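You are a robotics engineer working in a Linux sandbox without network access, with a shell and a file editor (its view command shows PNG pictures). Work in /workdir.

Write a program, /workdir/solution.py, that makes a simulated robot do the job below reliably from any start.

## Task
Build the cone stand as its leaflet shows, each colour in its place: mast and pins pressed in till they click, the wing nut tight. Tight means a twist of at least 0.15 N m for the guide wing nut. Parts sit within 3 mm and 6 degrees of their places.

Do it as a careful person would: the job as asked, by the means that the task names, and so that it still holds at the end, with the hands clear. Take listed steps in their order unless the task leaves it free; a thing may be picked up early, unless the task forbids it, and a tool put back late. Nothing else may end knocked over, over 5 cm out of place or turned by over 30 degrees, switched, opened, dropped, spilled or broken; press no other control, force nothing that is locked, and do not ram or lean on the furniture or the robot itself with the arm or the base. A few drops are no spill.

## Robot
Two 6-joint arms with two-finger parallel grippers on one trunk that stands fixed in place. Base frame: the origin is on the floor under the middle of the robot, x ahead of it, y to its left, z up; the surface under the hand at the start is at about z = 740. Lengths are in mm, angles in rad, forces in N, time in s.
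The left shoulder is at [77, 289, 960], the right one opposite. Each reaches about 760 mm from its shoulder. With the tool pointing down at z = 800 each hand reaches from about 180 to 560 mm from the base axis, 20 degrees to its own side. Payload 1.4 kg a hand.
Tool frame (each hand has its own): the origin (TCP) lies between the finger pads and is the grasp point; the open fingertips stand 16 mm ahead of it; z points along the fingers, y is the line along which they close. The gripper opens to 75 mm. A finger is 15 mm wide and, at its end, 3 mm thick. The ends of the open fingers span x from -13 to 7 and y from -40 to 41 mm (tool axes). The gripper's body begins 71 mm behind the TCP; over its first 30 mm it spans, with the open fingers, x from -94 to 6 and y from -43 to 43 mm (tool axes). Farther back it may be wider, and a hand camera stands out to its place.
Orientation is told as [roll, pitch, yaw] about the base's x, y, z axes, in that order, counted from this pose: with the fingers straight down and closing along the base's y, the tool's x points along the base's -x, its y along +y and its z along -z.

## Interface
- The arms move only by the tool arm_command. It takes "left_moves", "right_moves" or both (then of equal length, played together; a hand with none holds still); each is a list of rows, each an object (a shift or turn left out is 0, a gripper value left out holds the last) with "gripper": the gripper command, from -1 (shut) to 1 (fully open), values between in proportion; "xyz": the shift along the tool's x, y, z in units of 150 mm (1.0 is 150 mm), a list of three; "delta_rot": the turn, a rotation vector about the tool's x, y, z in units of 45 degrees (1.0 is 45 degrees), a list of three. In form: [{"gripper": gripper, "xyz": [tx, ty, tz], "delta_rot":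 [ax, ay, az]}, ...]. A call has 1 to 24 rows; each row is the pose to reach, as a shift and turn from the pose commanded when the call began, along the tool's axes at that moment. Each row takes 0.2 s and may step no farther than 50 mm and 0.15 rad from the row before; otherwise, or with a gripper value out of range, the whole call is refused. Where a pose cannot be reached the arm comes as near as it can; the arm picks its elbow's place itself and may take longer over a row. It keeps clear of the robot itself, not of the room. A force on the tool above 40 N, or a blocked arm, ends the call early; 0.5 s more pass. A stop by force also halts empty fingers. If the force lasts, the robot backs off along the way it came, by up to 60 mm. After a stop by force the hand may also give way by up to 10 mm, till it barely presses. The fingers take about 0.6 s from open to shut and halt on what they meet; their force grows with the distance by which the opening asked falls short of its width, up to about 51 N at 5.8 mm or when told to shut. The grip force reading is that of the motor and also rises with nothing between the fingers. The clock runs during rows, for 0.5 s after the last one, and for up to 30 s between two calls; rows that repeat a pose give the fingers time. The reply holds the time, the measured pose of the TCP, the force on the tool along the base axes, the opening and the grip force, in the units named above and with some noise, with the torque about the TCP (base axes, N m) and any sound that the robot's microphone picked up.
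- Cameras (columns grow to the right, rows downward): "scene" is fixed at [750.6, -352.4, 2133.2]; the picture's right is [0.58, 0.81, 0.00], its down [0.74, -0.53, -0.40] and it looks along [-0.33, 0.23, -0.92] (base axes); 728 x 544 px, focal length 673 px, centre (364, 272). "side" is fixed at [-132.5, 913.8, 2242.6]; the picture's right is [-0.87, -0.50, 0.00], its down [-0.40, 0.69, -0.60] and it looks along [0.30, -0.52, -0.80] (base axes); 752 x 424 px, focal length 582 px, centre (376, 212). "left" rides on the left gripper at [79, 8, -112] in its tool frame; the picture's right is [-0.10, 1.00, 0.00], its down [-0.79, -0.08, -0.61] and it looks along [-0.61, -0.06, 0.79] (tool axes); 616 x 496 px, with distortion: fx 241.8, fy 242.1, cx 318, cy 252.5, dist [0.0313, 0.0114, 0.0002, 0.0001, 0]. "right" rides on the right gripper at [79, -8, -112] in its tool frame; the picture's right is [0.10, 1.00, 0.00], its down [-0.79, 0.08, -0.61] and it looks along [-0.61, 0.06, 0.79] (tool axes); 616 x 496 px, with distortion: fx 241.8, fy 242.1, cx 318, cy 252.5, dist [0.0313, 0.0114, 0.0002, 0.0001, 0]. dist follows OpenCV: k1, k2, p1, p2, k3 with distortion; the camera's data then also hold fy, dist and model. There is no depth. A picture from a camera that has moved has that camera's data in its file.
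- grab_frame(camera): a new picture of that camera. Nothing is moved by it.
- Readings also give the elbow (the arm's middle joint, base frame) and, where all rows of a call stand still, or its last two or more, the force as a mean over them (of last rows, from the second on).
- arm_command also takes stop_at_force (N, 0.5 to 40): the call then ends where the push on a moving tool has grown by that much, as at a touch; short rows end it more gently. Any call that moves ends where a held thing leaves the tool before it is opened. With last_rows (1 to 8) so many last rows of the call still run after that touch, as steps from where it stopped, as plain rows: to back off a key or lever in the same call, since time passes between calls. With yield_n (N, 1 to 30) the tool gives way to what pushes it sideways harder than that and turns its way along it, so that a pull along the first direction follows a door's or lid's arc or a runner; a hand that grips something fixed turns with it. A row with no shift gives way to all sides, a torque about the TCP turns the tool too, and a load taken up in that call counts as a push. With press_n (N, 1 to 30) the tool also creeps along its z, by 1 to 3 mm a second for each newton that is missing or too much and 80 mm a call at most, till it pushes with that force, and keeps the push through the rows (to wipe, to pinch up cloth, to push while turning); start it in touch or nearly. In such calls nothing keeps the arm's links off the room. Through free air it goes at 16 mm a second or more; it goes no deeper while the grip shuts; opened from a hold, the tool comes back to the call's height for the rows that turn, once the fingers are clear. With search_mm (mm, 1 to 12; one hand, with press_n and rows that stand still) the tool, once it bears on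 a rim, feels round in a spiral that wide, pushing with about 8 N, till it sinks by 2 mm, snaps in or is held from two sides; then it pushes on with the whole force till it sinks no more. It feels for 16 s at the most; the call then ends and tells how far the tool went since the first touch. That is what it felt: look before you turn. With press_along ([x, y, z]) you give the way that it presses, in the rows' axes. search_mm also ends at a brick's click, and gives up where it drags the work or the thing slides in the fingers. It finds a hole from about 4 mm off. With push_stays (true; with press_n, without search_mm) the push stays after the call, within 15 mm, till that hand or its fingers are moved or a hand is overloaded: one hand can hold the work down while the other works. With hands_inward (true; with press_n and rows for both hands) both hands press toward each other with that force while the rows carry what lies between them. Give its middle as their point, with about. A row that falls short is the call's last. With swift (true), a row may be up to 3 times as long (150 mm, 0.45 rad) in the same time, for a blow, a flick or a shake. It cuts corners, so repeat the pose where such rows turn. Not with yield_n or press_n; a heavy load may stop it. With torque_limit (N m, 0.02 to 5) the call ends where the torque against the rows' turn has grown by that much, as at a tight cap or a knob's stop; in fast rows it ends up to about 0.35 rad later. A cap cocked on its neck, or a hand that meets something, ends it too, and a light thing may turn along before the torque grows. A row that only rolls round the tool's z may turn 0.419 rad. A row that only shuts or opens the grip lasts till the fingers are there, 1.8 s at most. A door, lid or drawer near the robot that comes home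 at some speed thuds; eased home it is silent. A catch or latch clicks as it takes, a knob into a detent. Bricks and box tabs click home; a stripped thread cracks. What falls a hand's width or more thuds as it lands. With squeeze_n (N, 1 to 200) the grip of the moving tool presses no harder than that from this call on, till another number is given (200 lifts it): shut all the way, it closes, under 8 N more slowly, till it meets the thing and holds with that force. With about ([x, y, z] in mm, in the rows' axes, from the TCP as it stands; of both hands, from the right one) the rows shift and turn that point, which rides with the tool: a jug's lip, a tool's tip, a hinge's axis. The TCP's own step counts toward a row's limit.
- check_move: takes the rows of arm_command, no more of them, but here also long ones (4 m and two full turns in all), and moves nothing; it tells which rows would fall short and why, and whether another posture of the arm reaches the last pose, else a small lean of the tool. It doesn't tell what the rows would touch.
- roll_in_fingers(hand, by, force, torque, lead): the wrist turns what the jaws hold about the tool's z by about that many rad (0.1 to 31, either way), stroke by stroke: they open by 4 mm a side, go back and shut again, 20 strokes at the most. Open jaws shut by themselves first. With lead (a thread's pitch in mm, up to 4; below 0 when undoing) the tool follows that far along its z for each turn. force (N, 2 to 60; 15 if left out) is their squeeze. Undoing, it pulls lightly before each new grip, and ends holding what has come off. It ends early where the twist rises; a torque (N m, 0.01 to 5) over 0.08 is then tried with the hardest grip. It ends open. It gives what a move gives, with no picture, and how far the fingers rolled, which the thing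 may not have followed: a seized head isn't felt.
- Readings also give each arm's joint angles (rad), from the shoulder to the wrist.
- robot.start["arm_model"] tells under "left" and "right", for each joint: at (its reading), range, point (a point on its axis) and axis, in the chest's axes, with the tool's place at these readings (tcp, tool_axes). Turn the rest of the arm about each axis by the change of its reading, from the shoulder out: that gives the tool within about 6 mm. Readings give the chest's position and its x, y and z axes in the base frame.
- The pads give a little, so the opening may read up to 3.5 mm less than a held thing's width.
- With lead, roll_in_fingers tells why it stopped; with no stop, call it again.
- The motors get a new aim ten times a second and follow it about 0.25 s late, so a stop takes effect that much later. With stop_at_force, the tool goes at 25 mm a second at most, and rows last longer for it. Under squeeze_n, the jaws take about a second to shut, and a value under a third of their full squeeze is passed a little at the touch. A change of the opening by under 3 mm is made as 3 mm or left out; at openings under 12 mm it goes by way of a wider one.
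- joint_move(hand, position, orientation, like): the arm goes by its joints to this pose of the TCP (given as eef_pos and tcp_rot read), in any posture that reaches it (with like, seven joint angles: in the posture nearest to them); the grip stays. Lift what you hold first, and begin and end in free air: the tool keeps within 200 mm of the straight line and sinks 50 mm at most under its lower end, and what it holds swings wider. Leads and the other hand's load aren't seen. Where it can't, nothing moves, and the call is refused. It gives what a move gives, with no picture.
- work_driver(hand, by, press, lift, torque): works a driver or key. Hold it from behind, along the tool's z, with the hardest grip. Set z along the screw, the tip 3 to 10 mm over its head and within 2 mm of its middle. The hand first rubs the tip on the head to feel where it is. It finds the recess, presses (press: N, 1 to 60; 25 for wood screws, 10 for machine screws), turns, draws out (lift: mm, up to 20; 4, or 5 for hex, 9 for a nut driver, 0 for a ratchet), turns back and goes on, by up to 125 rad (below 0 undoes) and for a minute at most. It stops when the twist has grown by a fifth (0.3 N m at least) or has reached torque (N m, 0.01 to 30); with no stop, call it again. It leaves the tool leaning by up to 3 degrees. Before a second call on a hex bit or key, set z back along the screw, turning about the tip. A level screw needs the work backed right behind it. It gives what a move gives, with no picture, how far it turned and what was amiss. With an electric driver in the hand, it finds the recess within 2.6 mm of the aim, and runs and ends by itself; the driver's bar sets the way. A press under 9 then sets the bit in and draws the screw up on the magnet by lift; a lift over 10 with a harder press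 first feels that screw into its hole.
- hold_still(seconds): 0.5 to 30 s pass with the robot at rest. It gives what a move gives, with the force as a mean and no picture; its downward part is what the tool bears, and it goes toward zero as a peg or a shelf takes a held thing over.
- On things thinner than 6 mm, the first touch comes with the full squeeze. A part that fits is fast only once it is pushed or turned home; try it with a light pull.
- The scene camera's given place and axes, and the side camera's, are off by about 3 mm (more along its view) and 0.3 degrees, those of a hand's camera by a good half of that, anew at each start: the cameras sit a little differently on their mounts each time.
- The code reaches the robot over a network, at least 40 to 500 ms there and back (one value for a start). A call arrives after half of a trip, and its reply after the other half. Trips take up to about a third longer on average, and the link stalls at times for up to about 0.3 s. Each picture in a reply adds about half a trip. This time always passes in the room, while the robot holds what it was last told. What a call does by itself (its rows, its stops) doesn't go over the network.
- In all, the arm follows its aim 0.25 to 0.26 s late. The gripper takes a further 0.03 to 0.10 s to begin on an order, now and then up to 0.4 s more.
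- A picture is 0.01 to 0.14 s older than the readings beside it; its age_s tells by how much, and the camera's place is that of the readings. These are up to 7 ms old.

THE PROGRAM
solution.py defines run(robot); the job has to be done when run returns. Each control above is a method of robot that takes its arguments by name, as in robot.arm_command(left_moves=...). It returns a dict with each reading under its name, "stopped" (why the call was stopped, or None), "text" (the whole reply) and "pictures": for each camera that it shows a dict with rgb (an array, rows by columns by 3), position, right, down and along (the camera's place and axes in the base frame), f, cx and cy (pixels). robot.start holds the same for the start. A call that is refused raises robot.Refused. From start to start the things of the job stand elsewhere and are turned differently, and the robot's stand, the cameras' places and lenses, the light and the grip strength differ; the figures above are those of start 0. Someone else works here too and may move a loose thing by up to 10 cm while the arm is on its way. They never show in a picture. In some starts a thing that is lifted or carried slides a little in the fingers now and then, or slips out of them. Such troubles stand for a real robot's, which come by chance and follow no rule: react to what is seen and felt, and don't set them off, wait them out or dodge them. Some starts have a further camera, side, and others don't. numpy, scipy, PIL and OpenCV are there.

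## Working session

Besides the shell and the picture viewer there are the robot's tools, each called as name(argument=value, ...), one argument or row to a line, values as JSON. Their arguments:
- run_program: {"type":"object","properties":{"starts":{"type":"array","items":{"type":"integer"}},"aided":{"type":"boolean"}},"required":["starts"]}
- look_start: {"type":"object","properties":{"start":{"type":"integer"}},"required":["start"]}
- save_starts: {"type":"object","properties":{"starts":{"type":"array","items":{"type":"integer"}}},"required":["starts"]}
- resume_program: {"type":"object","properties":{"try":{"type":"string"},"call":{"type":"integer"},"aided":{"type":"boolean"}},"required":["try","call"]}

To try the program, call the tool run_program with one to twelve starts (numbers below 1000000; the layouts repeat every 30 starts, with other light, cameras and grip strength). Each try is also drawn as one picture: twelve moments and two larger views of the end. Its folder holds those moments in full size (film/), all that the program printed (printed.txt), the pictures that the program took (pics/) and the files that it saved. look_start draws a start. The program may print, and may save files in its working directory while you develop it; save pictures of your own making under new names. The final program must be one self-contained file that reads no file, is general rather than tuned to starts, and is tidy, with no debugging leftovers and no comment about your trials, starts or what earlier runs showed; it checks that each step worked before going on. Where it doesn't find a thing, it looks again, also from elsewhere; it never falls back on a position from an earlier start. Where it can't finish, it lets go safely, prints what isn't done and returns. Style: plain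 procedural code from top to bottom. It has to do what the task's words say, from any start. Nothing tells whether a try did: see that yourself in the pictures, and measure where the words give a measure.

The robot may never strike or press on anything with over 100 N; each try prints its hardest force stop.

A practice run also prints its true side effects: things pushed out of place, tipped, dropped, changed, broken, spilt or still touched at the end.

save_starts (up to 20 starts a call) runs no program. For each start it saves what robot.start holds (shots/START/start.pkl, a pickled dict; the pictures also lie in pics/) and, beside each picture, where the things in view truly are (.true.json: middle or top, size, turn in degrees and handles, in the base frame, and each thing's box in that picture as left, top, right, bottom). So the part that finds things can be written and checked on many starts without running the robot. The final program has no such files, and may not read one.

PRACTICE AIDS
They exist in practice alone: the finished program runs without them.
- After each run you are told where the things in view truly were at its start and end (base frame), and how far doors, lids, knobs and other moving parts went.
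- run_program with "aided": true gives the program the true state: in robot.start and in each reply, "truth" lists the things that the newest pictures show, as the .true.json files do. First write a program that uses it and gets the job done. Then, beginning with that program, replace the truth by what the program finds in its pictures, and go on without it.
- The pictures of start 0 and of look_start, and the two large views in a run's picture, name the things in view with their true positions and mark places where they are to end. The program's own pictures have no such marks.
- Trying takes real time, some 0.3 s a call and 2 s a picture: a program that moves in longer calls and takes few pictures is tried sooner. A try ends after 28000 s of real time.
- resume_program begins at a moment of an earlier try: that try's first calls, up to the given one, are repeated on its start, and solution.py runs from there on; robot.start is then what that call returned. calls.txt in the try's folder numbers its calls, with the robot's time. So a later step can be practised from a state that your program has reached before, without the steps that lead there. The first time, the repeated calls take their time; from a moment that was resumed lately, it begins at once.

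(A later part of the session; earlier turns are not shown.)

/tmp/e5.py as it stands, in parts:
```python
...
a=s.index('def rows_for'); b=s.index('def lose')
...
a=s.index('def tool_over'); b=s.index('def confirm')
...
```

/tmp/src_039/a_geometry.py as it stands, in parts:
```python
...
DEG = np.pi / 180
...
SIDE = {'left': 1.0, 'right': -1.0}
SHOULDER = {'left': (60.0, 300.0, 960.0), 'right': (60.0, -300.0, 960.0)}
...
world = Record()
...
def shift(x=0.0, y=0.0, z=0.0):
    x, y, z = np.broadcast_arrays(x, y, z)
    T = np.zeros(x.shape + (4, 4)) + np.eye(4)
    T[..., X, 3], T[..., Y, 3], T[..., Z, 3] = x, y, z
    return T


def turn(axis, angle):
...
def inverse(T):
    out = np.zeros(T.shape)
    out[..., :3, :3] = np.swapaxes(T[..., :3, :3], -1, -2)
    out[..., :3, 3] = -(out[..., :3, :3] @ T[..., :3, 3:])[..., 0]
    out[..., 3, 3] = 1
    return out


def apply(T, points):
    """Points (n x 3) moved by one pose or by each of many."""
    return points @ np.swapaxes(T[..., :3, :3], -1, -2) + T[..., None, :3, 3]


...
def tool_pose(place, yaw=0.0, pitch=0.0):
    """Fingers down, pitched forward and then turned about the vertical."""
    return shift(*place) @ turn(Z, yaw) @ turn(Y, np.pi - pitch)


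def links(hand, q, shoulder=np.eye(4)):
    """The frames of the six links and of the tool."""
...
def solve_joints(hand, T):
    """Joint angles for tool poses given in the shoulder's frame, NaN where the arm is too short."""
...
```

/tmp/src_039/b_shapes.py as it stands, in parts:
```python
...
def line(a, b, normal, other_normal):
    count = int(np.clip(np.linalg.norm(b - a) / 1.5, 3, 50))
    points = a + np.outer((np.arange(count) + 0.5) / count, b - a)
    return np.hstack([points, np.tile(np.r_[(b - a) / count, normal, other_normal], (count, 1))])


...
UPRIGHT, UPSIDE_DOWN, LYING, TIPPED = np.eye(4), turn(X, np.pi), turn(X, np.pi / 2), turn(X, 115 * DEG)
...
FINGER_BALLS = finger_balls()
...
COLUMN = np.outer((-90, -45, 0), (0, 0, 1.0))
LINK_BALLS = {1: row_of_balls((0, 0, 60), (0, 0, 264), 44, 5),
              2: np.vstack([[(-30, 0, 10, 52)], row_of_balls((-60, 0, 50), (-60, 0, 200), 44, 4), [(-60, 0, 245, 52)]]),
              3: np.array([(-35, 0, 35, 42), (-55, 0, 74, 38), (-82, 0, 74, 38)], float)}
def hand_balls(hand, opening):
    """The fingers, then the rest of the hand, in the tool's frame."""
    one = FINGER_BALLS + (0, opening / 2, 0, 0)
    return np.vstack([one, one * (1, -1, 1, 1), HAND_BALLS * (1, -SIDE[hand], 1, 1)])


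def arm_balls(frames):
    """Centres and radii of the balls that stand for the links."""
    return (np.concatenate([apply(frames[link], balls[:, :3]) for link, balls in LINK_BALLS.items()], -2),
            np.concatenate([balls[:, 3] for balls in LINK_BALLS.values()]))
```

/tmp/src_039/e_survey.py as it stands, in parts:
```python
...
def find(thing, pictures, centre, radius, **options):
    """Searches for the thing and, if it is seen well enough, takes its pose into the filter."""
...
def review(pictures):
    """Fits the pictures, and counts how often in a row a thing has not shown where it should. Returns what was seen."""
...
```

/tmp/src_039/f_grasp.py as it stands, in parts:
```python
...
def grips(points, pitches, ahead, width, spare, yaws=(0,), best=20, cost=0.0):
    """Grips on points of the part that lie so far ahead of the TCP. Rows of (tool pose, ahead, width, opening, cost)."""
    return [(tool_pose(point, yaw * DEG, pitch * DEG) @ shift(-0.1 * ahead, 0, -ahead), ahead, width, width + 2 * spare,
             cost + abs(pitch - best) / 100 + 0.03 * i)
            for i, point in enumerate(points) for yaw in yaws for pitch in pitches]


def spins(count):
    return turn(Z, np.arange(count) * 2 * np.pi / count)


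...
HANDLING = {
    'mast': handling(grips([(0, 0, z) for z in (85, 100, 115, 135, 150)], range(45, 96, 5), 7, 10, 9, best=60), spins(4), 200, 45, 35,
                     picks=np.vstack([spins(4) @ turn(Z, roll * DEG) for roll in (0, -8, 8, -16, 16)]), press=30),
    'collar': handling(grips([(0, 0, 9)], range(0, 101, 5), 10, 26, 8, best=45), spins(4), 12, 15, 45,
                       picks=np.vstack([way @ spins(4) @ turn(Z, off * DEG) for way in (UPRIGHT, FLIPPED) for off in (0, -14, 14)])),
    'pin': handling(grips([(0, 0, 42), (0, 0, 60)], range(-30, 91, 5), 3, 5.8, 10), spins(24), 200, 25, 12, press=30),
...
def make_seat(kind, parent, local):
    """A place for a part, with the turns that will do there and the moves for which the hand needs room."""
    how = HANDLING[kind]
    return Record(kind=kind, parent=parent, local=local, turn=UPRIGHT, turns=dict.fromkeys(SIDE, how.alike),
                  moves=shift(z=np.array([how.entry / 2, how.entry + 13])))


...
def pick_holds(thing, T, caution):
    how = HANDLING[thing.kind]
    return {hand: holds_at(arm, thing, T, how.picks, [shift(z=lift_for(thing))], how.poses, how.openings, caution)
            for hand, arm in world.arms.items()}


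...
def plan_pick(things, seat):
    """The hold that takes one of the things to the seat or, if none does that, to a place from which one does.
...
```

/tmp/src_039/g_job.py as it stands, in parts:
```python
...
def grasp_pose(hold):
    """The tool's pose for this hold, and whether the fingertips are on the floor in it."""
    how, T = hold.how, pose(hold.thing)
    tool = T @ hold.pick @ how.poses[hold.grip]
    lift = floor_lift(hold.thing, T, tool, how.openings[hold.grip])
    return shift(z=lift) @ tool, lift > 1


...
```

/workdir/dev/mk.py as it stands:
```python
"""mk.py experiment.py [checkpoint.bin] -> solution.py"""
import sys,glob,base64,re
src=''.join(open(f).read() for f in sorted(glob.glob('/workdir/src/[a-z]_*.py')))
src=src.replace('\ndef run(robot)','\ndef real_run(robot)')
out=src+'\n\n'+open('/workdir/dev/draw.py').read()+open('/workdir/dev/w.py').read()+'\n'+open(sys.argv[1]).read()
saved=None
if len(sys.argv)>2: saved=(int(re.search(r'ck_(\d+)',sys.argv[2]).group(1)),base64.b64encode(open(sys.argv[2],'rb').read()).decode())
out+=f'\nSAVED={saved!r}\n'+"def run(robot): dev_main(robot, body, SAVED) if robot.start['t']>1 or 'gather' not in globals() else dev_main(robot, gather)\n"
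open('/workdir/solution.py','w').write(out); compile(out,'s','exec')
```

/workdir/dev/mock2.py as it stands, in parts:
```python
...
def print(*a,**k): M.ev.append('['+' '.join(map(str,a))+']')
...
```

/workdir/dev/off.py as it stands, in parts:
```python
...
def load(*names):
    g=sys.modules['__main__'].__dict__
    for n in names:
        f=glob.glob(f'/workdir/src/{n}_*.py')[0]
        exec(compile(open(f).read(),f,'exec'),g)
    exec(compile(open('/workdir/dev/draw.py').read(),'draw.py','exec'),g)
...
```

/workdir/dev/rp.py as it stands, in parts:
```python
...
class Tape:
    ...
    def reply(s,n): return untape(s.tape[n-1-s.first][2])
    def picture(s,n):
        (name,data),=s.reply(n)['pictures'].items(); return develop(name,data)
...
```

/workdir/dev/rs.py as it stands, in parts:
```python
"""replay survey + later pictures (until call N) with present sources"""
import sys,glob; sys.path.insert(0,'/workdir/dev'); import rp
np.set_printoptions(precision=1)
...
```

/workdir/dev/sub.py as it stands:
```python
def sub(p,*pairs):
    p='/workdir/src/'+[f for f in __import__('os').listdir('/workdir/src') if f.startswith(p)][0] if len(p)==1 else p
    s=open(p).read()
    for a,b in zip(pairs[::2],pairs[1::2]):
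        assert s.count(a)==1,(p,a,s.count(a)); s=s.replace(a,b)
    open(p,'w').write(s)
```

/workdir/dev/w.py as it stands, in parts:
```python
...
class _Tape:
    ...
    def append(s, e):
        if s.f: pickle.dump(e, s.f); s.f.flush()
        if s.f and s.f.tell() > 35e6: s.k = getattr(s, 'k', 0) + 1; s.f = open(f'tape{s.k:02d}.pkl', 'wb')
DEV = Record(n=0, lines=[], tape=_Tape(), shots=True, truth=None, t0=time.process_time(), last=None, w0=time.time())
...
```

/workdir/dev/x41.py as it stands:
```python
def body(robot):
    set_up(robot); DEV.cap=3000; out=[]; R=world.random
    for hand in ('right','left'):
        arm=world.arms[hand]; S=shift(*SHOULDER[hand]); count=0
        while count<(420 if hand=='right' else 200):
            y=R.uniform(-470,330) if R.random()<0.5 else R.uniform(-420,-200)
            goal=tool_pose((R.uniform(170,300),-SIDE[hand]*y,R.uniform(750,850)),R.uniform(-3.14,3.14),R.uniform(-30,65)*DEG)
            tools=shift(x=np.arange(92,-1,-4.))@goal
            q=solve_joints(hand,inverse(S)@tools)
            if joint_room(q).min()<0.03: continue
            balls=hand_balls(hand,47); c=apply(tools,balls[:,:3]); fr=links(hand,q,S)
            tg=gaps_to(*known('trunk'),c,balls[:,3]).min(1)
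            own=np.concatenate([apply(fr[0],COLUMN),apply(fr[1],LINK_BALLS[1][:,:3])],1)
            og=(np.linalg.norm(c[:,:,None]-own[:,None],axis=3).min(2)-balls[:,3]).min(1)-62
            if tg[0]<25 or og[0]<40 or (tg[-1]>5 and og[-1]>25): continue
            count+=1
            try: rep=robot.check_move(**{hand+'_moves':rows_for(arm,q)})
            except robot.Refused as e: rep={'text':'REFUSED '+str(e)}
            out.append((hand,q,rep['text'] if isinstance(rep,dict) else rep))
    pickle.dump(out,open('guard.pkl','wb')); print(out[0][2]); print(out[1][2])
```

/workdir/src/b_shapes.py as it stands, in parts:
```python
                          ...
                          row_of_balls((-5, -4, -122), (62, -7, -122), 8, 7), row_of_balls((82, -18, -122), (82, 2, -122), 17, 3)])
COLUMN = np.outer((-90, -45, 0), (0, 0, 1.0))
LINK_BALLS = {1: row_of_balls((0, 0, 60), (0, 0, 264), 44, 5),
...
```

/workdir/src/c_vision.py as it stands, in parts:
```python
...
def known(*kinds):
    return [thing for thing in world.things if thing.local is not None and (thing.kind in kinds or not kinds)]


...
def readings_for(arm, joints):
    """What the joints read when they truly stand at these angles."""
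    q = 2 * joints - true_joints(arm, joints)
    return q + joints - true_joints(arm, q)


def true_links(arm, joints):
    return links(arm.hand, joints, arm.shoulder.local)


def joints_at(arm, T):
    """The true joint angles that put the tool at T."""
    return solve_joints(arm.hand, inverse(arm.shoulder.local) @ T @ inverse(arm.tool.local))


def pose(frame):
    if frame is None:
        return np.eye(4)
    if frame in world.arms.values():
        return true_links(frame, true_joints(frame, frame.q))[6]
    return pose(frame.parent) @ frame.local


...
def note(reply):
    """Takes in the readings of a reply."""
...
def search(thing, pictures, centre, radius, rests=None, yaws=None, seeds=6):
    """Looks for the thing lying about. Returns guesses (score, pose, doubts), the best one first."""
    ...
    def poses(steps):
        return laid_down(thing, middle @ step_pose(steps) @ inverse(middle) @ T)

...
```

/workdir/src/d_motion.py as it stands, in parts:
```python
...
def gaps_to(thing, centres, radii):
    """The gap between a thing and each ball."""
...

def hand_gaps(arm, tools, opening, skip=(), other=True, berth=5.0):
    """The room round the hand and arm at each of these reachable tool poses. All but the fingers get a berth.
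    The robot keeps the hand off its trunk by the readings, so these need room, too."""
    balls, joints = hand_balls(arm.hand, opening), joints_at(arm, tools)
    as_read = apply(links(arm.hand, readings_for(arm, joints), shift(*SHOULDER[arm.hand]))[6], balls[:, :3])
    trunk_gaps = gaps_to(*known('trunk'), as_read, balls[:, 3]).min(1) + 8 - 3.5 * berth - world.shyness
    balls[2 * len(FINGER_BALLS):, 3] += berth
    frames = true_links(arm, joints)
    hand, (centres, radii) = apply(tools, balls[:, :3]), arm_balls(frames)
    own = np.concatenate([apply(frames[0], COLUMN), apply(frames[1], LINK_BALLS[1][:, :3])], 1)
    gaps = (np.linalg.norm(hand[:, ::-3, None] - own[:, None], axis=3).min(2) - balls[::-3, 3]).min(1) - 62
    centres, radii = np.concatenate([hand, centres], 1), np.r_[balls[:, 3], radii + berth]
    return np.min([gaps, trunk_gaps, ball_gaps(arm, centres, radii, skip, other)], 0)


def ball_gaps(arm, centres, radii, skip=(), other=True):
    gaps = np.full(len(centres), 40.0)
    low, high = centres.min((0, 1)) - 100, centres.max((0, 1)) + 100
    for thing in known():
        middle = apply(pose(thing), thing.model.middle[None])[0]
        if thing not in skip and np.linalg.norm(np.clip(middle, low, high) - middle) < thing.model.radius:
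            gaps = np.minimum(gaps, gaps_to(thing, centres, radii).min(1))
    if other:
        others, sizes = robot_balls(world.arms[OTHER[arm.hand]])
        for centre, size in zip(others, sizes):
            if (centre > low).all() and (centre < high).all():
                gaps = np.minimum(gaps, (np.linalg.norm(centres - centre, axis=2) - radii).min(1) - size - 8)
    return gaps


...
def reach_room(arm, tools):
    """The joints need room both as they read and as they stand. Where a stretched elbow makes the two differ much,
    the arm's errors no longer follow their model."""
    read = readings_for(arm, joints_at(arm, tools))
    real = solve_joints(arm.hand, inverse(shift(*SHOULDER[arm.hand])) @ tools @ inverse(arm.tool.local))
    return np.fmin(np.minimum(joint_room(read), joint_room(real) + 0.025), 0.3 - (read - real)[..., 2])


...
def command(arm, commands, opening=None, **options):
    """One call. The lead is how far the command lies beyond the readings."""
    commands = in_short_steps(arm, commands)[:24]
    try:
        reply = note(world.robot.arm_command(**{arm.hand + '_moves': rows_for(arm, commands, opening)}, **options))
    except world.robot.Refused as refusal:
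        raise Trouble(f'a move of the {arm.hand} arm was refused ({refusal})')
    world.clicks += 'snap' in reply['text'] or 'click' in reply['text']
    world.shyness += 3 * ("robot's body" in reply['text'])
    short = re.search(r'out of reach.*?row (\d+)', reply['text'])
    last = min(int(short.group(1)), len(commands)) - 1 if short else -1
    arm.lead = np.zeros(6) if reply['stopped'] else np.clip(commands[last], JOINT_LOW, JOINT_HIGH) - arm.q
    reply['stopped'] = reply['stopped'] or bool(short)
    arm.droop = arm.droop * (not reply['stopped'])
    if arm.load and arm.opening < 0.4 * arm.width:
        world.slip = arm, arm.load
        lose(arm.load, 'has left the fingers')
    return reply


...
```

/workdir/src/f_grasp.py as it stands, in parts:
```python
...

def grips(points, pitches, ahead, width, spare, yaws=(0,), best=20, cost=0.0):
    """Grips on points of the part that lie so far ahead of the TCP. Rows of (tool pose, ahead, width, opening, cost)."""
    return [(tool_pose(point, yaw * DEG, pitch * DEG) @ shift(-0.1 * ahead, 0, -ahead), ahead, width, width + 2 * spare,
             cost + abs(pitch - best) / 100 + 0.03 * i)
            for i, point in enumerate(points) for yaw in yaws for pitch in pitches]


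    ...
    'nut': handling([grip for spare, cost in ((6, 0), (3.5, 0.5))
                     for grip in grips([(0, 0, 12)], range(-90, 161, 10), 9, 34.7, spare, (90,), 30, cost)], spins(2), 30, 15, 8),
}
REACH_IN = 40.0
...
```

View /tmp/a.png

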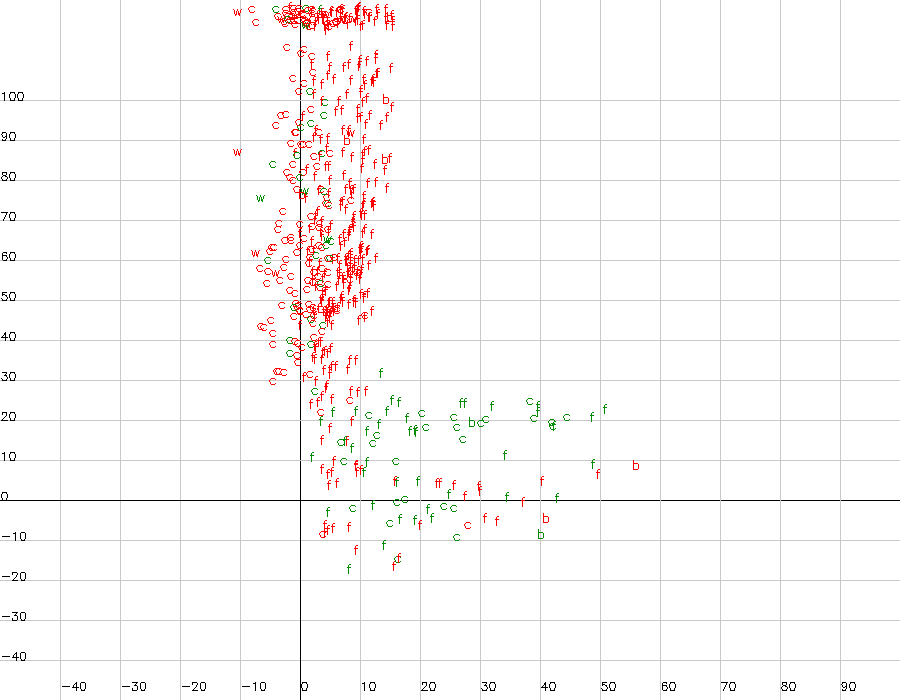

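```bash
cd /workdir
python3 - <<'E'
import sys; sys.path.insert(0,'/workdir/dev')
from sub import sub
sub('d','''    balls, joints = hand_balls(arm.hand, opening), joints_at(arm, tools)
    as_read = apply(links(arm.hand, readings_for(arm, joints), shift(*SHOULDER[arm.hand]))[6], balls[:, :3])
    trunk_gaps = gaps_to(*known('trunk'), as_read, balls[:, 3]).min(1) + 8 - 3.5 * berth - world.shyness
''','''    balls, widest, joints = hand_balls(arm.hand, opening), hand_balls(arm.hand, 75), joints_at(arm, tools)
    as_read = apply(links(arm.hand, readings_for(arm, joints), shift(*SHOULDER[arm.hand]))[6], widest[:, :3])
    trunk_gaps = gaps_to(*known('trunk'), as_read, widest[:, 3] + np.where(widest[:, X] > 20, 1, 12)).min(1) - berth
''',"- balls[::-3, 3]).min(1) - 62","- balls[::-3, 3]).min(1) - 66",
"return np.min([gaps, trunk_gaps, ball_gaps(arm, centres, radii, skip, other)], 0)","return np.minimum(np.minimum(gaps, trunk_gaps) - world.shyness, ball_gaps(arm, centres, radii, skip, other))",
'''    world.shyness += 3 * ("robot's body" in reply['text'])
''','''    world.shyness = 4.0 if "robot's body" in reply['text'] else world.shyness
''')
E
cat > /tmp/q.py <<'E'
import sys; sys.path.insert(0,'/workdir/dev'); import rp, collections
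ck0('/workdir/runs/039_start99/ck_0902.bin'); world.shyness=0; world.variety=0
nut,=known('nut'); print(pose(nut)); print(pose(known('board')[0])[:3,3]); how=HANDLING['nut']
for caution in (1,.5,0):
    h=pick_holds(nut,pose(nut),caution); print({k:(np.isfinite(v.costs).sum(),v.costs.min()) for k,v in h.items()})
arm=world.arms['right']
for yaw in (90,80,100,70,110):
  for pitch in (-90,-70,-50,50,70,90):
    T=(pose(nut)@grips([(0,0,12)],[pitch],9,34.7,4,(yaw,))[0][0])[None]
    if T[0,2,2]<0:
        Ts=np.vstack([T,T@shift(z=-40)]); print(yaw,pitch,T[0,:3,2],T[0,2,1].round(2),reach_room(arm,Ts),hand_gaps(arm,Ts,43,(),False,4),hand_gaps(arm,Ts,43,known(),False,4))
E
OMP_NUM_THREADS=1 python3 /tmp/q.py
```

```text
[[  -0.93   -0.34    0.16  239.75]
 [   0.14    0.09    0.99 -303.34]
 [  -0.35    0.94   -0.03  747.43]
 [   0.      0.      0.      1.  ]]
[ 399.5  -284.79  739.9 ]
{'left': (np.int64(0), np.float64(inf)), 'right': (np.int64(0), np.float64(inf))}
{'left': (np.int64(0), np.float64(inf)), 'right': (np.int64(0), np.float64(inf))}
{'left': (np.int64(0), np.float64(inf)), 'right': (np.int64(0), np.float64(inf))}
90 -90 [ 0.34 -0.09 -0.94] 0.35 [-0.1  -0.04] [-27.3  -46.18] [-27.3  -46.18]
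90 -70 [ 0.26 -0.42 -0.87] 0.35 [-0.1 -0.3] [-35.41 -38.79] [-35.41 -38.79]
90 -50 [ 0.15 -0.7  -0.7 ] 0.35 [-0.66 -0.82] [-36.12 -34.58] [-36.12 -34.58]
80 -90 [ 0.49 -0.11 -0.86] 0.51 [-0.28 -0.17] [-42.87 -48.96] [-42.87 -48.96]
80 -70 [ 0.41 -0.44 -0.8 ] 0.51 [-0.27 -0.59] [-44.47 -53.53] [-44.47 -53.53]
80 -50 [ 0.27 -0.72 -0.64] 0.51 [-0.9  -1.09] [-44.45 -52.45] [-44.45 -52.45]
100 -90 [ 0.17 -0.06 -0.98] 0.18 [0.07 0.13] [-24.05 -31.05] [-24.05 -31.05]
100 -70 [ 0.11 -0.39 -0.91] 0.18 [ 0.01 -0.11] [-23.4  -21.84] [-23.4  -21.84]
100 -50 [ 0.03 -0.68 -0.73] 0.18 [-0.47 -0.6 ] [-21.93 -20.07] [-21.93 -20.07]
70 -90 [ 0.64 -0.13 -0.76] 0.65 [-2.28 -1.  ] [-78.67 -77.49] [-78.67 -75.65]
70 -70 [ 0.54 -0.46 -0.7 ] 0.65 [-0.54 -1.06] [-59.23 -59.73] [-59.23 -59.73]
70 -50 [ 0.38 -0.73 -0.56] 0.65 [-1.02 -0.86] [-55.25 -57.74] [-55.25 -57.74]
110 -90 [ 0.   -0.03 -1.  ] 0.01 [0.24 0.25] [-14.21 -14.28] [-14.21 -14.28]
110 -70 [-0.05 -0.37 -0.93] 0.01 [0.09 0.01] [-9.71 -7.64] [-9.71 -7.64]
110 -50 [-0.1  -0.66 -0.75] 0.01 [-0.31 -0.41] [-5.95 -2.36] [-5.95 -2.36]
```

```bash
cd /workdir; cat dev/all30.sh dev/par.sh dev/mock2.py; ls worlds | head -40 | tr '\n' ' '; python3 - <<'E'
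import sys; sys.path.insert(0,'/workdir/dev')
from sub import sub
sub('/workdir/dev/x41.py',"y=R.uniform(-470,330) if R.random()<0.5 else R.uniform(-420,-200)","y=R.uniform(-470,-130)",
"R.uniform(170,300)","R.uniform(170,270)","R.uniform(750,850)","R.uniform(750,870)","R.uniform(-30,65)*DEG)","R.uniform(-30,50)*DEG)@turn(X,R.normal()*0.1)",
"np.arange(92,-1,-4.)","np.arange(69,-1,-3.)","if tg[0]<25 or og[0]<40 or (tg[-1]>5 and og[-1]>25): continue","if tg[0]<25 or og[0]<20 or og[-1]>-5 or tg[np.argmax(og<-5)]<12: continue","(420 if hand=='right' else 200)","(400 if hand=='right' else 100)")
E
python3 dev/mk.py dev/x41.py
```

```text
(OMP_NUM_THREADS=1 python3 $1 $(seq 0 14) > /tmp/a.txt 2>&1 &  OMP_NUM_THREADS=1 python3 $1 $(seq 15 29) > /tmp/b.txt 2>&1; wait); cat /tmp/a.txt /tmp/b.txt > /tmp/ab.txt
#!/bin/bash
# par.sh script file... : two at a time
s=$1; shift; export OMP_NUM_THREADS=1; printf '%s\n' "$@" | xargs -P2 -n1 python3 $s 2>&1 | cut -c1-600
"""kinematic mock of the whole job on surveyed worlds: mock2.py ck.bin ..."""
import sys; sys.path.insert(0,'/workdir/dev'); import rp, time, traceback
DEV.shots=False
M=Record(t=0,ev=[],worst=40)
def checkpoint(name=''): pass
def play(arm,joints,opening=None,touching=False,**o):
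    if opening is not None: arm.opening=opening
    if not arm.load and len(joints)<30:
        g=hand_gaps(arm,true_links(arm,joints[-1:])[6]@arm.tool.local,arm.opening).min()
        if g<-1.5: M.ev.append('gap%.0f'%g)
    arm.q=readings_for(arm,joints[-1]); M.t+=0.2*len(joints)+0.9; return {'stopped':None,'text':''}
def push(arm,force,drop=0): world.clicks+=force>15; M.t+=1.5; return {'stopped':None,'text':''}
def set_grip(arm,opening,rows=1,**o): arm.opening=opening or arm.width; M.t+=2
def photograph(*n): M.t+=1; return [Record()]
def review(p): return set(known())
def fit(p,things=None,trial=False): return {t:(1,100) for t in known()}
def home_in(*a): pass
def aim_roughly(p): pass
def match_ends(*a): pass
def mark_taken(*a): pass
def colour_match(*a): return [1]
def examine(thing,point,radius):
    M.ev.append('STOP')
    if not look_from_near(point,150): M.ev.append('nolook')
    return True
def hunt(thing,everywhere): return False
def guide_skew(p): return 0
def screw_on(seat):
    nut=next(x for x in world.things if x.kind=='nut'); put(nut,seat.local,np.zeros(6),seat.parent)
    a,p,y=plan_strokes(nut,seat); M.ev.append('strokes%d'%len(y)); straighten(seat); return nut
def check_mast(m): pass
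def find_load(*a): pass
_pick=pick_up
def pick_up(hold): M.ev.append(f'{hold.thing.kind[:3]}:{hold.arm.hand[0]}{hold.grip}/{hold.cost:.1f}' if os.environ.get('V') or hold.cost>1.8 or hold.thing.kind=='mast' else ''); _pick(hold)
import builtins
def print(*a,**k): M.ev.append('['+' '.join(map(str,a))+']')
_do=do
def do(*s):
    try: return _do(*s)
    except Trouble as e:
        print('FAIL',e); th=next(x for x in world.things if x.kind==s[1] and not x.built); put(th,shift(*s[3:]),np.zeros(6),s[2]); th.built=True
        for a in world.arms.values(): a.load=None
        return th
for path in sys.argv[1:]:
    ck0(path); world.variety=0; world.clicks=0; world.slip=None; world.shyness=0; M.ev=[]; M.t=0; t0=time.time()
    for x in world.things: x.last_seen=None; x.perch=None; x.misses=0; x.caught=False
    for a in world.arms.values(): a.grip_point=np.zeros(3); a.droop=np.zeros(6)
    build()
    builtins.print(path.split('/')[-2],'cpu %.0f robot %.0f'%(time.time()-t0,M.t),' '.join(e for i,e in enumerate(M.ev) if e and e not in M.ev[max(0,i-1):i]),flush=True)
list 
```

run_program(
  starts=[99],
)

```text
start 99: the program ran to its end; ended at 174 s after 500 calls; force stops 0; side effects: none; picture: runs/042_start99/film.png
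truly, at the start (base frame, mm): stand base middle [489.0, 21.0, 762.0], turned -89.0 degrees; cone dish middle [281.0, 222.0, 748.0], turned -71.0 degrees; felt pad middle [365.0, -213.0, 760.0], turned -180.0 degrees; cone holder middle [433.0, -266.0, 773.0], turned 4.0 degrees; topstitch cone middle [427.0, 369.0, 798.0], turned 20.0 degrees; cone dish middle [402.0, 245.0, 748.0], turned -176.0 degrees; felt pad middle [365.0, -285.0, 760.0], turned -180.0 degrees; cone holder middle [639.0, -295.0, 765.0], turned -51.0 degrees; topstitch cone middle [622.0, 358.0, 798.0], turned -36.0 degrees; cone dish middle [517.0, 250.0, 748.0], turned 169.0 degrees; felt pad middle [365.0, -357.0, 760.0], turned -180.0 degrees; cone holder middle [505.0, -421.0, 765.0], turned -14.0 degrees; topstitch cone middle [274.0, 337.0, 798.0], turned -129.0 degrees; mast collar middle [310.0, -173.0, 752.0], turned 179.0 degrees; thread guide middle [344.0, -1.0, 754.0], turned 96.0 degrees; brass washer middle [285.0, -285.0, 758.0], turned -180.0 degrees
truly, at the end (base frame, mm): stand base middle [489.0, 21.0, 762.0], turned -89.0 degrees; cone dish middle [281.0, 222.0, 748.0], turned -71.0 degrees; felt pad middle [365.0, -213.0, 760.0], turned -180.0 degrees; cone holder middle [433.0, -266.0, 773.0], turned 4.0 degrees; topstitch cone middle [427.0, 369.0, 798.0], turned 20.0 degrees; cone dish middle [402.0, 245.0, 748.0], turned -176.0 degrees; felt pad middle [365.0, -285.0, 760.0], turned -180.0 degrees; cone holder middle [639.0, -295.0, 765.0], turned -51.0 degrees; topstitch cone middle [622.0, 358.0, 798.0], turned -36.0 degrees; cone dish middle [517.0, 250.0, 748.0], turned 169.0 degrees; felt pad middle [365.0, -357.0, 760.0], turned -180.0 degrees; cone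 holder middle [505.0, -421.0, 765.0], turned -14.0 degrees; topstitch cone middle [274.0, 337.0, 798.0], turned -129.0 degrees; mast collar middle [310.0, -173.0, 752.0], turned 179.0 degrees; thread guide middle [344.0, -1.0, 754.0], turned 96.0 degrees; brass washer middle [285.0, -285.0, 758.0], turned -180.0 degrees
right hand would fall short: row 20, 21, 22, 23, 24 (row 20: the arm would meet the robot's body; short by 6.0 mm and 0.0 rad; no clear posture reaches the last pose from here; it does with the tool turned by [0.175, 0.122, 0.14] rad about the base axes)
right hand would fall short: row 18, 19, 20, 21, 22, 23, 24 (row 18: the arm would meet the robot's body; short by 6.0 mm and 0.0 rad; no clear posture reaches the last pose from here; it does with the tool turned by [-0.105, 0.209, -0.105] rad about the base axes)
```

```bash
cd /workdir; cat > /tmp/q.py <<'E'
import sys; sys.path.insert(0,'/workdir/dev'); import rp, collections
from scipy.optimize import least_squares
ck0('/workdir/runs/039_start99/ck_0891.bin')
D=pickle.load(open('/workdir/runs/041_start99/guard.pkl','rb'))+pickle.load(open('/workdir/runs/042_start99/guard.pkl','rb'))
hit=[];C=[];TG=[];UG=[];CB=[]
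for hand,q,t in D:
    if 'other arm' in t: continue
    m=re.search(r'short: row (\d+).*?short by ([\d.]+)',t); S=shift(*SHOULDER[hand])
    fr=links(hand,q,S); T=fr[6][-1]
    if m:
        if int(m[1])==1: continue
        T=shift(x=float(m[2]))@fr[6][int(m[1])-1]
    fr=links(hand,solve_joints(hand,inverse(S)@T),S); balls=hand_balls(hand,75); c=apply(T,balls[:,:3])
    hit.append(bool(m)); C.append(apply(inverse(fr[0]),c)*(1,-SIDE[hand],1)); CB.append((c-SHOULDER[hand])*(1,-SIDE[hand],1)); TG.append(gaps_to(*known('trunk'),c,balls[:,3]))
    UG.append(np.linalg.norm(c[:,None]-apply(fr[1],LINK_BALLS[1][:,:3]),axis=2).min(1)-balls[:,3])
hit,C,TG,UG,CB=map(np.array,(hit,C,TG,UG,CB)); r=balls[:,3]
grp=np.where(balls[:,0]>20,3,np.where(balls[:,2]>-60,0,np.where(balls[:,2]>-80,1,2)))
tg=(TG-np.array([12,12,0,3])[grp]).min(1)
col=hit&(tg>4); print(col.sum(),len(hit))
rad=np.hypot(CB[...,0],CB[...,1])-r; rad=np.where(CB[...,2]>-110,rad,999); k=rad.argmin(1); i=np.arange(len(k))
im=np.full((640,1400,3),255,np.uint8)
for v in range(20,101,10):
    for o in (0,700): cv2.line(im,(o+7*v-100,0),(o+7*v-100,700),(200,200,200)); cv2.putText(im,str(v),(o+7*v-100,630),0,.4,0)
for v in range(-120,81,20): cv2.putText(im,str(v),(0,250-3*v),0,.4,0); cv2.putText(im,str(v),(690,300-5*v),0,.4,0)
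for j in i[col|~hit]:
    c=(0,0,255) if hit[j] else (0,140,0); x=int(7*rad[j,k[j]]-100); p=CB[j,k[j]]
    if x<650:
        cv2.putText(im,'fbwc'[grp[k[j]]],(x,int(250-3*p[2])),0,.45,c); cv2.putText(im,'fbwc'[grp[k[j]]],(700+x,int(300-5*np.arctan2(p[1],p[0])/DEG)),0,.45,c)
cv2.imwrite('/tmp/a.png',im)
E
OMP_NUM_THREADS=1 python3 /tmp/q.py
```

```text
319 1108
```

View /tmp/a.png

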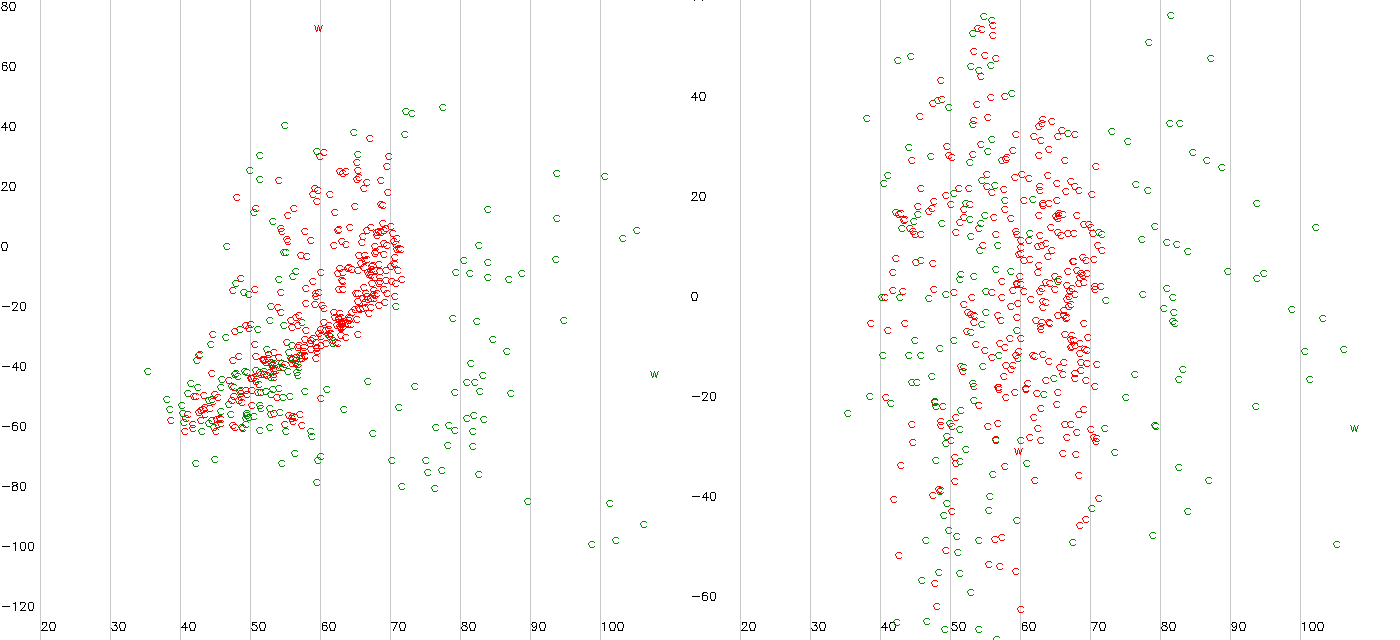

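```bash
cd /workdir; python3 - <<'E'
import sys; sys.path.insert(0,'/workdir/dev')
from sub import sub
s=open('src/d_motion.py').read()
a=s.index('def hand_gaps'); b=s.index('def ball_gaps')
s=s[:a]+'''def own_gaps(arm, joints):
    """The room that is left before the robot, going by its readings, keeps the hand off its trunk or upper arm."""
    frames, balls = links(arm.hand, readings_for(arm, joints), shift(*SHOULDER[arm.hand])), hand_balls(arm.hand, 75)
    hand = apply(frames[6], balls[:, :3])
    own = np.concatenate([apply(frames[0], COLUMN), apply(frames[1], LINK_BALLS[1][:, :3])], 1)
    to_trunk = gaps_to(*known('trunk'), hand, balls[:, 3] + np.where(balls[:, X] > 20, 1, 12)).min(1)
    to_arm = (np.linalg.norm(hand[:, ::-2, None] - own[:, None], axis=3).min(2) - balls[::-2, 3]).min(1) - 52
    return np.minimum(to_trunk, to_arm) - world.shyness


def hand_gaps(arm, tools, opening, skip=(), other=True, berth=5.0):
    """The room round the hand and arm at each of these reachable tool poses. All but the fingers get a berth."""
    balls, joints = hand_balls(arm.hand, opening), joints_at(arm, tools)
    balls[2 * len(FINGER_BALLS):, 3] += berth
    centres, radii = arm_balls(true_links(arm, joints))
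    centres, radii = np.concatenate([apply(tools, balls[:, :3]), centres], 1), np.r_[balls[:, 3], radii + berth]
    return np.minimum(own_gaps(arm, joints) - berth, ball_gaps(arm, centres, radii, skip, other))


'''+s[b:]
open('src/d_motion.py','w').write(s)
sub('b',"COLUMN = np.outer((-90, -45, 0), (0, 0, 1.0))","COLUMN = np.array([(-9.0, 0, -90), (-9, 0, -45), (20, 0, 0)])")
sub('f','''def grips(points, pitches, ahead, width, spare, yaws=(0,), best=20, cost=0.0):
    """Grips on points of the part that lie so far ahead of the TCP. Rows of (tool pose, ahead, width, opening, cost)."""
    return [(tool_pose(point, yaw * DEG, pitch * DEG) @ shift(-0.1 * ahead, 0, -ahead), ahead, width, width + 2 * spare,
             cost + abs(pitch - best) / 100 + 0.03 * i)
''','''def grips(points, pitches, ahead, width, spare, yaws=(0,), best=20, cost=0.0, axes=UPRIGHT):
    """Grips on points of the part that lie so far ahead of the TCP. Rows of (tool pose, ahead, width, opening, cost)."""
    return [(shift(*point) @ axes @ tool_pose((0, 0, 0), yaw * DEG, pitch * DEG) @ shift(-0.1 * ahead, 0, -ahead),
             ahead, width, width + 2 * spare, cost + abs(pitch - best) / 100 + 0.03 * i)
''',"""9, 34.7, spare, (90,), 30, cost)], spins(2), 30, 15, 8),""","""9, 34.7, spare, (90,), 30, cost)]
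                    + grips([(0, 0, 4.4)], range(-30, 61, 10), 14, 9.5, 6.5, (0, 180), 20, 3, LYING), spins(2), 30, 15, 8),""")
E
cat > /tmp/q.py <<'E'
import sys; sys.path.insert(0,'/workdir/dev'); import rp, collections
ck0('/workdir/runs/039_start99/ck_0902.bin'); world.shyness=0; world.variety=0
def test():
    nut,=known('nut'); how=HANDLING['nut']
    for caution in (1,.5,0):
        h=pick_holds(nut,pose(nut),caution); print({k:(np.flatnonzero(np.isfinite(v.costs)),v.costs.min().round(2)) for k,v in h.items()})
    seat=make_seat('nut',known('mast')[0],shift(z=229)); seat.turns = dict.fromkeys(SIDE, spins(36))
    seat.moves = [shift(z=8), shift(z=21), turn(Z, -20 * DEG) @ shift(z=5), turn(Z, -40 * DEG) @ shift(z=5)]
    t0=time.time(); h=plan_pick([nut],seat); print(h.arm.hand,h.grip,h.cost,grasp_pose(h),time.time()-t0)
test()
t=ck('/workdir/runs/039_start101/ck_0777.bin'); world.shyness=0; world.variety=0; DEV.shots=False
nut,=[x for x in world.things if x.kind=='nut']
for n in (784,788):
    note(t.reply(n-1)); p=t.picture(n); review([p])
    print([(round(g[0],2),g[1][:3,3]) for g in search(nut,[p],np.array([212,-358,747.]),60,seeds=10)][:4], apply(inverse(pose(known('table')[0])),np.array([[212,-358,747.]])))
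    print(find(nut,[p],(212,-358,747),60,seeds=10)); out()
    if nut.local is not None: print(pose(nut)); test(); break
E
OMP_NUM_THREADS=1 python3 /tmp/q.py
```

```text
{'left': (array([], dtype=int64), np.float64(inf)), 'right': (array([], dtype=int64), np.float64(inf))}
{'left': (array([], dtype=int64), np.float64(inf)), 'right': (array([53]), np.float64(1.0))}
{'left': (array([], dtype=int64), np.float64(inf)), 'right': (array([52, 53]), np.float64(0.99))}
right 53 5.535787181070999 (array([[  -0.99,    0.16,    0.  ,  241.84],
       [   0.16,    0.99,   -0.03, -298.77],
       [  -0.01,   -0.03,   -1.  ,  761.29],
       [   0.  ,    0.  ,    0.  ,    1.  ]]), np.False_) 3.2228071689605713
[(np.float64(0.52), array([ 199.48, -353.1 ,  749.9 ])), (np.float64(0.5), array([ 199.07, -353.43,  749.9 ])), (np.float64(0.48), array([ 220.55, -348.41,  749.9 ])), (np.float64(0.47), array([ 204.81, -338.18,  758.4 ]))] [[  27.35 -883.73    7.  ]]
True
[777]   fit right 
[777]   fit right nut:0.45/99
[[  -0.84   -0.24   -0.48  201.42]
 [  -0.54    0.41    0.74 -354.19]
 [   0.02    0.88   -0.48  750.  ]
 [   0.      0.      0.      1.  ]]
{'left': (array([], dtype=int64), np.float64(inf)), 'right': (array([], dtype=int64), np.float64(inf))}
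{'left': (array([], dtype=int64), np.float64(inf)), 'right': (array([], dtype=int64), np.float64(inf))}
{'left': (array([], dtype=int64), np.float64(inf)), 'right': (array([], dtype=int64), np.float64(inf))}Traceback (most recent call last):
  File "/tmp/q.py", line 17, in <module>
    if nut.local is not None: print(pose(nut)); test(); break
                                                ~~~~^^
  File "/tmp/q.py", line 9, in test
    t0=time.time(); h=plan_pick([nut],seat); print(h.arm.hand,h.grip,h.cost,grasp_pose(h),time.time()-t0)
                      ~~~~~~~~~^^^^^^^^^^^^
  File "/workdir/src/f_grasp.py", line 202, in plan_pick
    raise Trouble(f'no way to take the {seat.kind} to its place')
Trouble: no way to take the nut to its place
```

```bash
cd /workdir; cat runs/039_start114/printed.txt | head; tail -3 runs/039_start114/calls.txt | cut -c1-200; grep -h "CONFIRM \(gold\|blue\|white\)\|off the middle" runs/039_*/log.txt | cut -c1-95; cat dev/tune.py
```

```text
guide: the guide is not where it was
The cone stand is built.
984 1744.1 s grab_frame
985 1746.2 s arm_command
986 1749.9 s arm_command
[586] CONFIRM gold 0.72/271 0.75 [-0.  -0.4  0.5] [-0.6 -1.  -0.3] [0.91 0.8  0.83 0.46 0.49 0.
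[624] CONFIRM blue 0.61/257 0.68 [ 1.4 -2.2  0.6] [-0.2 -0.8 -0.1] [0.83 0.67 0.56 0.37 0.43 0.
[657] CONFIRM white 0.71/265 0.64 [-0.5  2.   1.2] [-1.4 -0.8  0.3] [0.8  0.84 0.68 0.44 0.43 0
[657] TROUBLE the white cone stands off the middle
[694] CONFIRM white 0.73/268 0.47 [0.8 0.5 2.3] [ 0.1 -0.2  0.3] [0.97 0.71 0.82 0.43 0.5  0.82
[598] CONFIRM gold 0.70/244 0.44 [ 2.2 -0.   0.7] [-0.6 -0.8  0.1] [0.78 0.61 0.41 0.34 0.4  0.
[636] CONFIRM blue 0.75/164 0.41 [ 2.8 -2.7  1.1] [-0.4 -0.3  0.2] [0.62 0.48 0.29 0.34 0.45 0.
[636] TROUBLE the blue cone stands off the middle
[673] CONFIRM blue 0.69/248 0.46 [2.8 2.7 1. ] [ 0.6 -0.3 -0.6] [0.72 0.76 0.48 0.4  0.38 0.82]
[673] TROUBLE the blue cone stands off the middle
[684] CONFIRM blue 0.72/218 0.45 [-3.1  0.3  0.9] [-0.5  0.4  0.1] [1.16 0.88 0.62 0.39 0.47 0.
[668] CONFIRM gold 0.72/270 0.63 [-0.9  0.7  1. ] [-1.3 -0.3 -0. ] [0.77 0.96 0.86 0.5  0.45 0.
[709] CONFIRM blue 0.63/244 0.58 [ 2.6 -3.5  0.9] [-0.2  0.  -0.6] [0.61 0.87 0.48 0.45 0.35 0.
[709] TROUBLE the blue cone stands off the middle
[742] CONFIRM blue 0.63/240 0.59 [ 2.4  1.3 -0.6] [-0.3  1.7  0.1] [0.77 0.58 0.36 0.33 0.4  0.
[742] TROUBLE the blue cone stands off the middle
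[774] CONFIRM blue 0.65/252 0.60 [-0.9 -0.7  0.3] [-0.6  1.1 -0.6] [0.78 0.62 0.47 0.35 0.41 0.
[832] CONFIRM white 0.56/252 0.50 [ 1.2  0.7 -1.2] [ 0.1  0.5 -0. ] [0.87 0.56 0.54 0.33 0.44 0
[547] CONFIRM gold 0.70/269 0.67 [ 0.  -0.1  0.4] [-0.5 -1.  -0.2] [0.96 0.69 0.77 0.41 0.49 0.
[593] CONFIRM blue 0.67/262 0.64 [1.7 0.6 1.8] [-1.1 -1.   0.4] [0.85 0.69 0.61 0.39 0.43 0.82]
[631] CONFIRM white 0.66/264 0.70 [2.2 0.2 0.8] [ 0.1 -0.1  0.2] [0.87 0.74 0.68 0.41 0.45 0.82
[640] CONFIRM gold 0.76/270 0.69 [-0.7  0.6  1.1] [-1.1 -1.1 -0.5] [0.92 0.81 0.85 0.46 0.49 0.
[677] CONFIRM blue 0.69/260 0.61 [1.7 0.5 1.6] [-0.1 -0.1  0.5] [0.79 0.82 0.65 0.43 0.42 0.82]
[722] CONFIRM white 0.67/243 0.57 [-2.7 -0.8  0.7] [-0.6  1.1 -0. ] [0.81 0.48 0.37 0.28 0.4  0
[582] CONFIRM gold 0.72/266 0.70 [-0.  -0.3  1. ] [-0.3 -0.4  0.1] [0.91 0.78 0.79 0.44 0.47 0.
[619] CONFIRM blue 0.64/247 0.72 [ 1.4 -1.   1.3] [-0.5 -0.7  0.2] [0.72 0.76 0.47 0.4  0.39 0.
[654] CONFIRM white 0.64/256 0.59 [-0.6  0.1  1.5] [-0.5  0.6  0.6] [0.92 0.6  0.6  0.35 0.46 0
[615] CONFIRM gold 0.73/272 0.63 [-0.2 -0.5  0.9] [-0.6 -0.8 -0.1] [0.9  0.8  0.82 0.46 0.48 0.
[652] CONFIRM blue 0.68/262 0.61 [ 2.  -1.7  0.9] [-0.5 -0.4  0.3] [0.66 0.9  0.65 0.46 0.38 0.
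[691] CONFIRM white 0.68/250 0.65 [-1.4  1.   0.8] [-0.3  1.2 -0.1] [0.86 0.54 0.46 0.32 0.44 0
[574] CONFIRM gold 0.75/272 0.70 [-0.3  0.2  0.8] [-0.7 -1.  -0.4] [0.9  0.78 0.8  0.45 0.48 0.
[610] CONFIRM blue 0.71/260 0.49 [-0.5  1.   0.9] [-1.3 -1.3  0.2] [0.84 0.67 0.56 0.37 0.43 0.
[610] TROUBLE the blue cone stands off the middle
[642] CONFIRM blue 0.70/247 0.40 [-3.2  3.2  0.9] [ 0.6  1.4 -0.1] [0.78 0.6  0.41 0.34 0.41 0.
[642] TROUBLE the blue cone stands off the middle
[677] CONFIRM blue 0.78/178 0.33 [ 4.1 -1.7  2. ] [-0.4 -0.6  0.2] [0.74 0.41 0.34 0.27 0.45 0.
[677] TROUBLE the blue cone stands off the middle
[715] CONFIRM blue 0.65/243 0.44 [ 1.3 -0.4  0.9] [-0.2 -0.4  0.2] [0.97 0.48 0.47 0.3  0.48 0.
[749] CONFIRM white 0.69/197 0.67 [ 1.3 -0.  -4. ] [ 0.2 -0.1 -0.6] [0.77 0.58 0.37 0.34 0.43 0
import sys; sys.path.insert(0,'/workdir/dev'); import rp, glob
DEV.shots=False
kind=sys.argv[1]
def holder(p): r0,r1,z1,r2,h=p; return model(cone(0,r0,z1,r1,'green',bore=3.4,rims=(-1,)),cone(z1,r1,50,r2,'green',bore=3.4,rims=(1,)),round_hole(h,50),round_hole(h,0,-1))
def spool2(p,c): z0,r0,z1,r1,r2,h=p; return model(cone(z0,r0,z1,r1,c,bore=16),cone(z1,r2+.3,115,r2,'cream',bore=13,rims=(1,)),round_hole(h,115),bulk(cone(0,27,10,27,'cream')))
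def dish(p): R,zr,r,h=p; return model(round_hole(R,zr),cone(4,r,16,r,'cream',bore=3.2,rims=(1,)),round_hole(h,16),bulk(cone(0,36,4,39,'cream')))
make,p0,kinds={'holder':(lambda p,k:holder(p),[22.2,16.6,46,14,3.4],['holder']),'spool':(spool2,[10,31.3,107,21.6,14.7,12.3],['gold','blue']),'dish':(lambda p,k:dish(p),[43,9,8.7,3.2],['dish'])}[kind]
data=[]
for run in sorted(glob.glob('/workdir/runs/029_start*')):
    cks=sorted(glob.glob(run+'/ck_*'))
    if len(cks)<4: continue
    for n in range(6,40):
        t=ck(cks[0])
        try:
            if t.tape[n-1][0]!='grab_frame' or t.tape[n-1][1]['camera']=='scene': continue
        except IndexError: break
        p=t.picture(n)
        ths=[x for x in known(*kinds) if np.linalg.norm(middle_of(x)-p.pose[:3,3])<(200 if kind=='holder' else 270)]
        if not ths: continue
        fit([p],[x for x in known() if x not in ths])
        p.maps={}; p.tints=None; p.sights=None
        for x in ths: loosen(x,doubt((1,1,.3),.3))
        if fit([p],ths,trial=True): data.append((dict(world.__dict__),p,ths))
print(len(data))
def score(p):
    ms={k:make(p,k) for k in kinds}; g=a=0
    for w,pic,ths in data:
        world.__dict__.update(w)
        for x in ths: x.model=ms[x.kind]
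        for t,(q,n) in fit([pic],ths,trial=True).items():
            if t.kind!='finger': g+=q*n; a+=n
    return g/a
p=np.array(p0,float); best=score(p); print(p,best)
for step in (1,.5,.25,.12):
  for _ in range(2):
    for i in range(len(p)):
        for s in (1,-1):
            while True:
                q=p.copy(); q[i]+=s*step*(2 if p[i]>44 or (kind=='spool' and i==0) else 1); v=score(q)
                if v<=best: break
                p,best=q,v
  print(p,best,flush=True)
```

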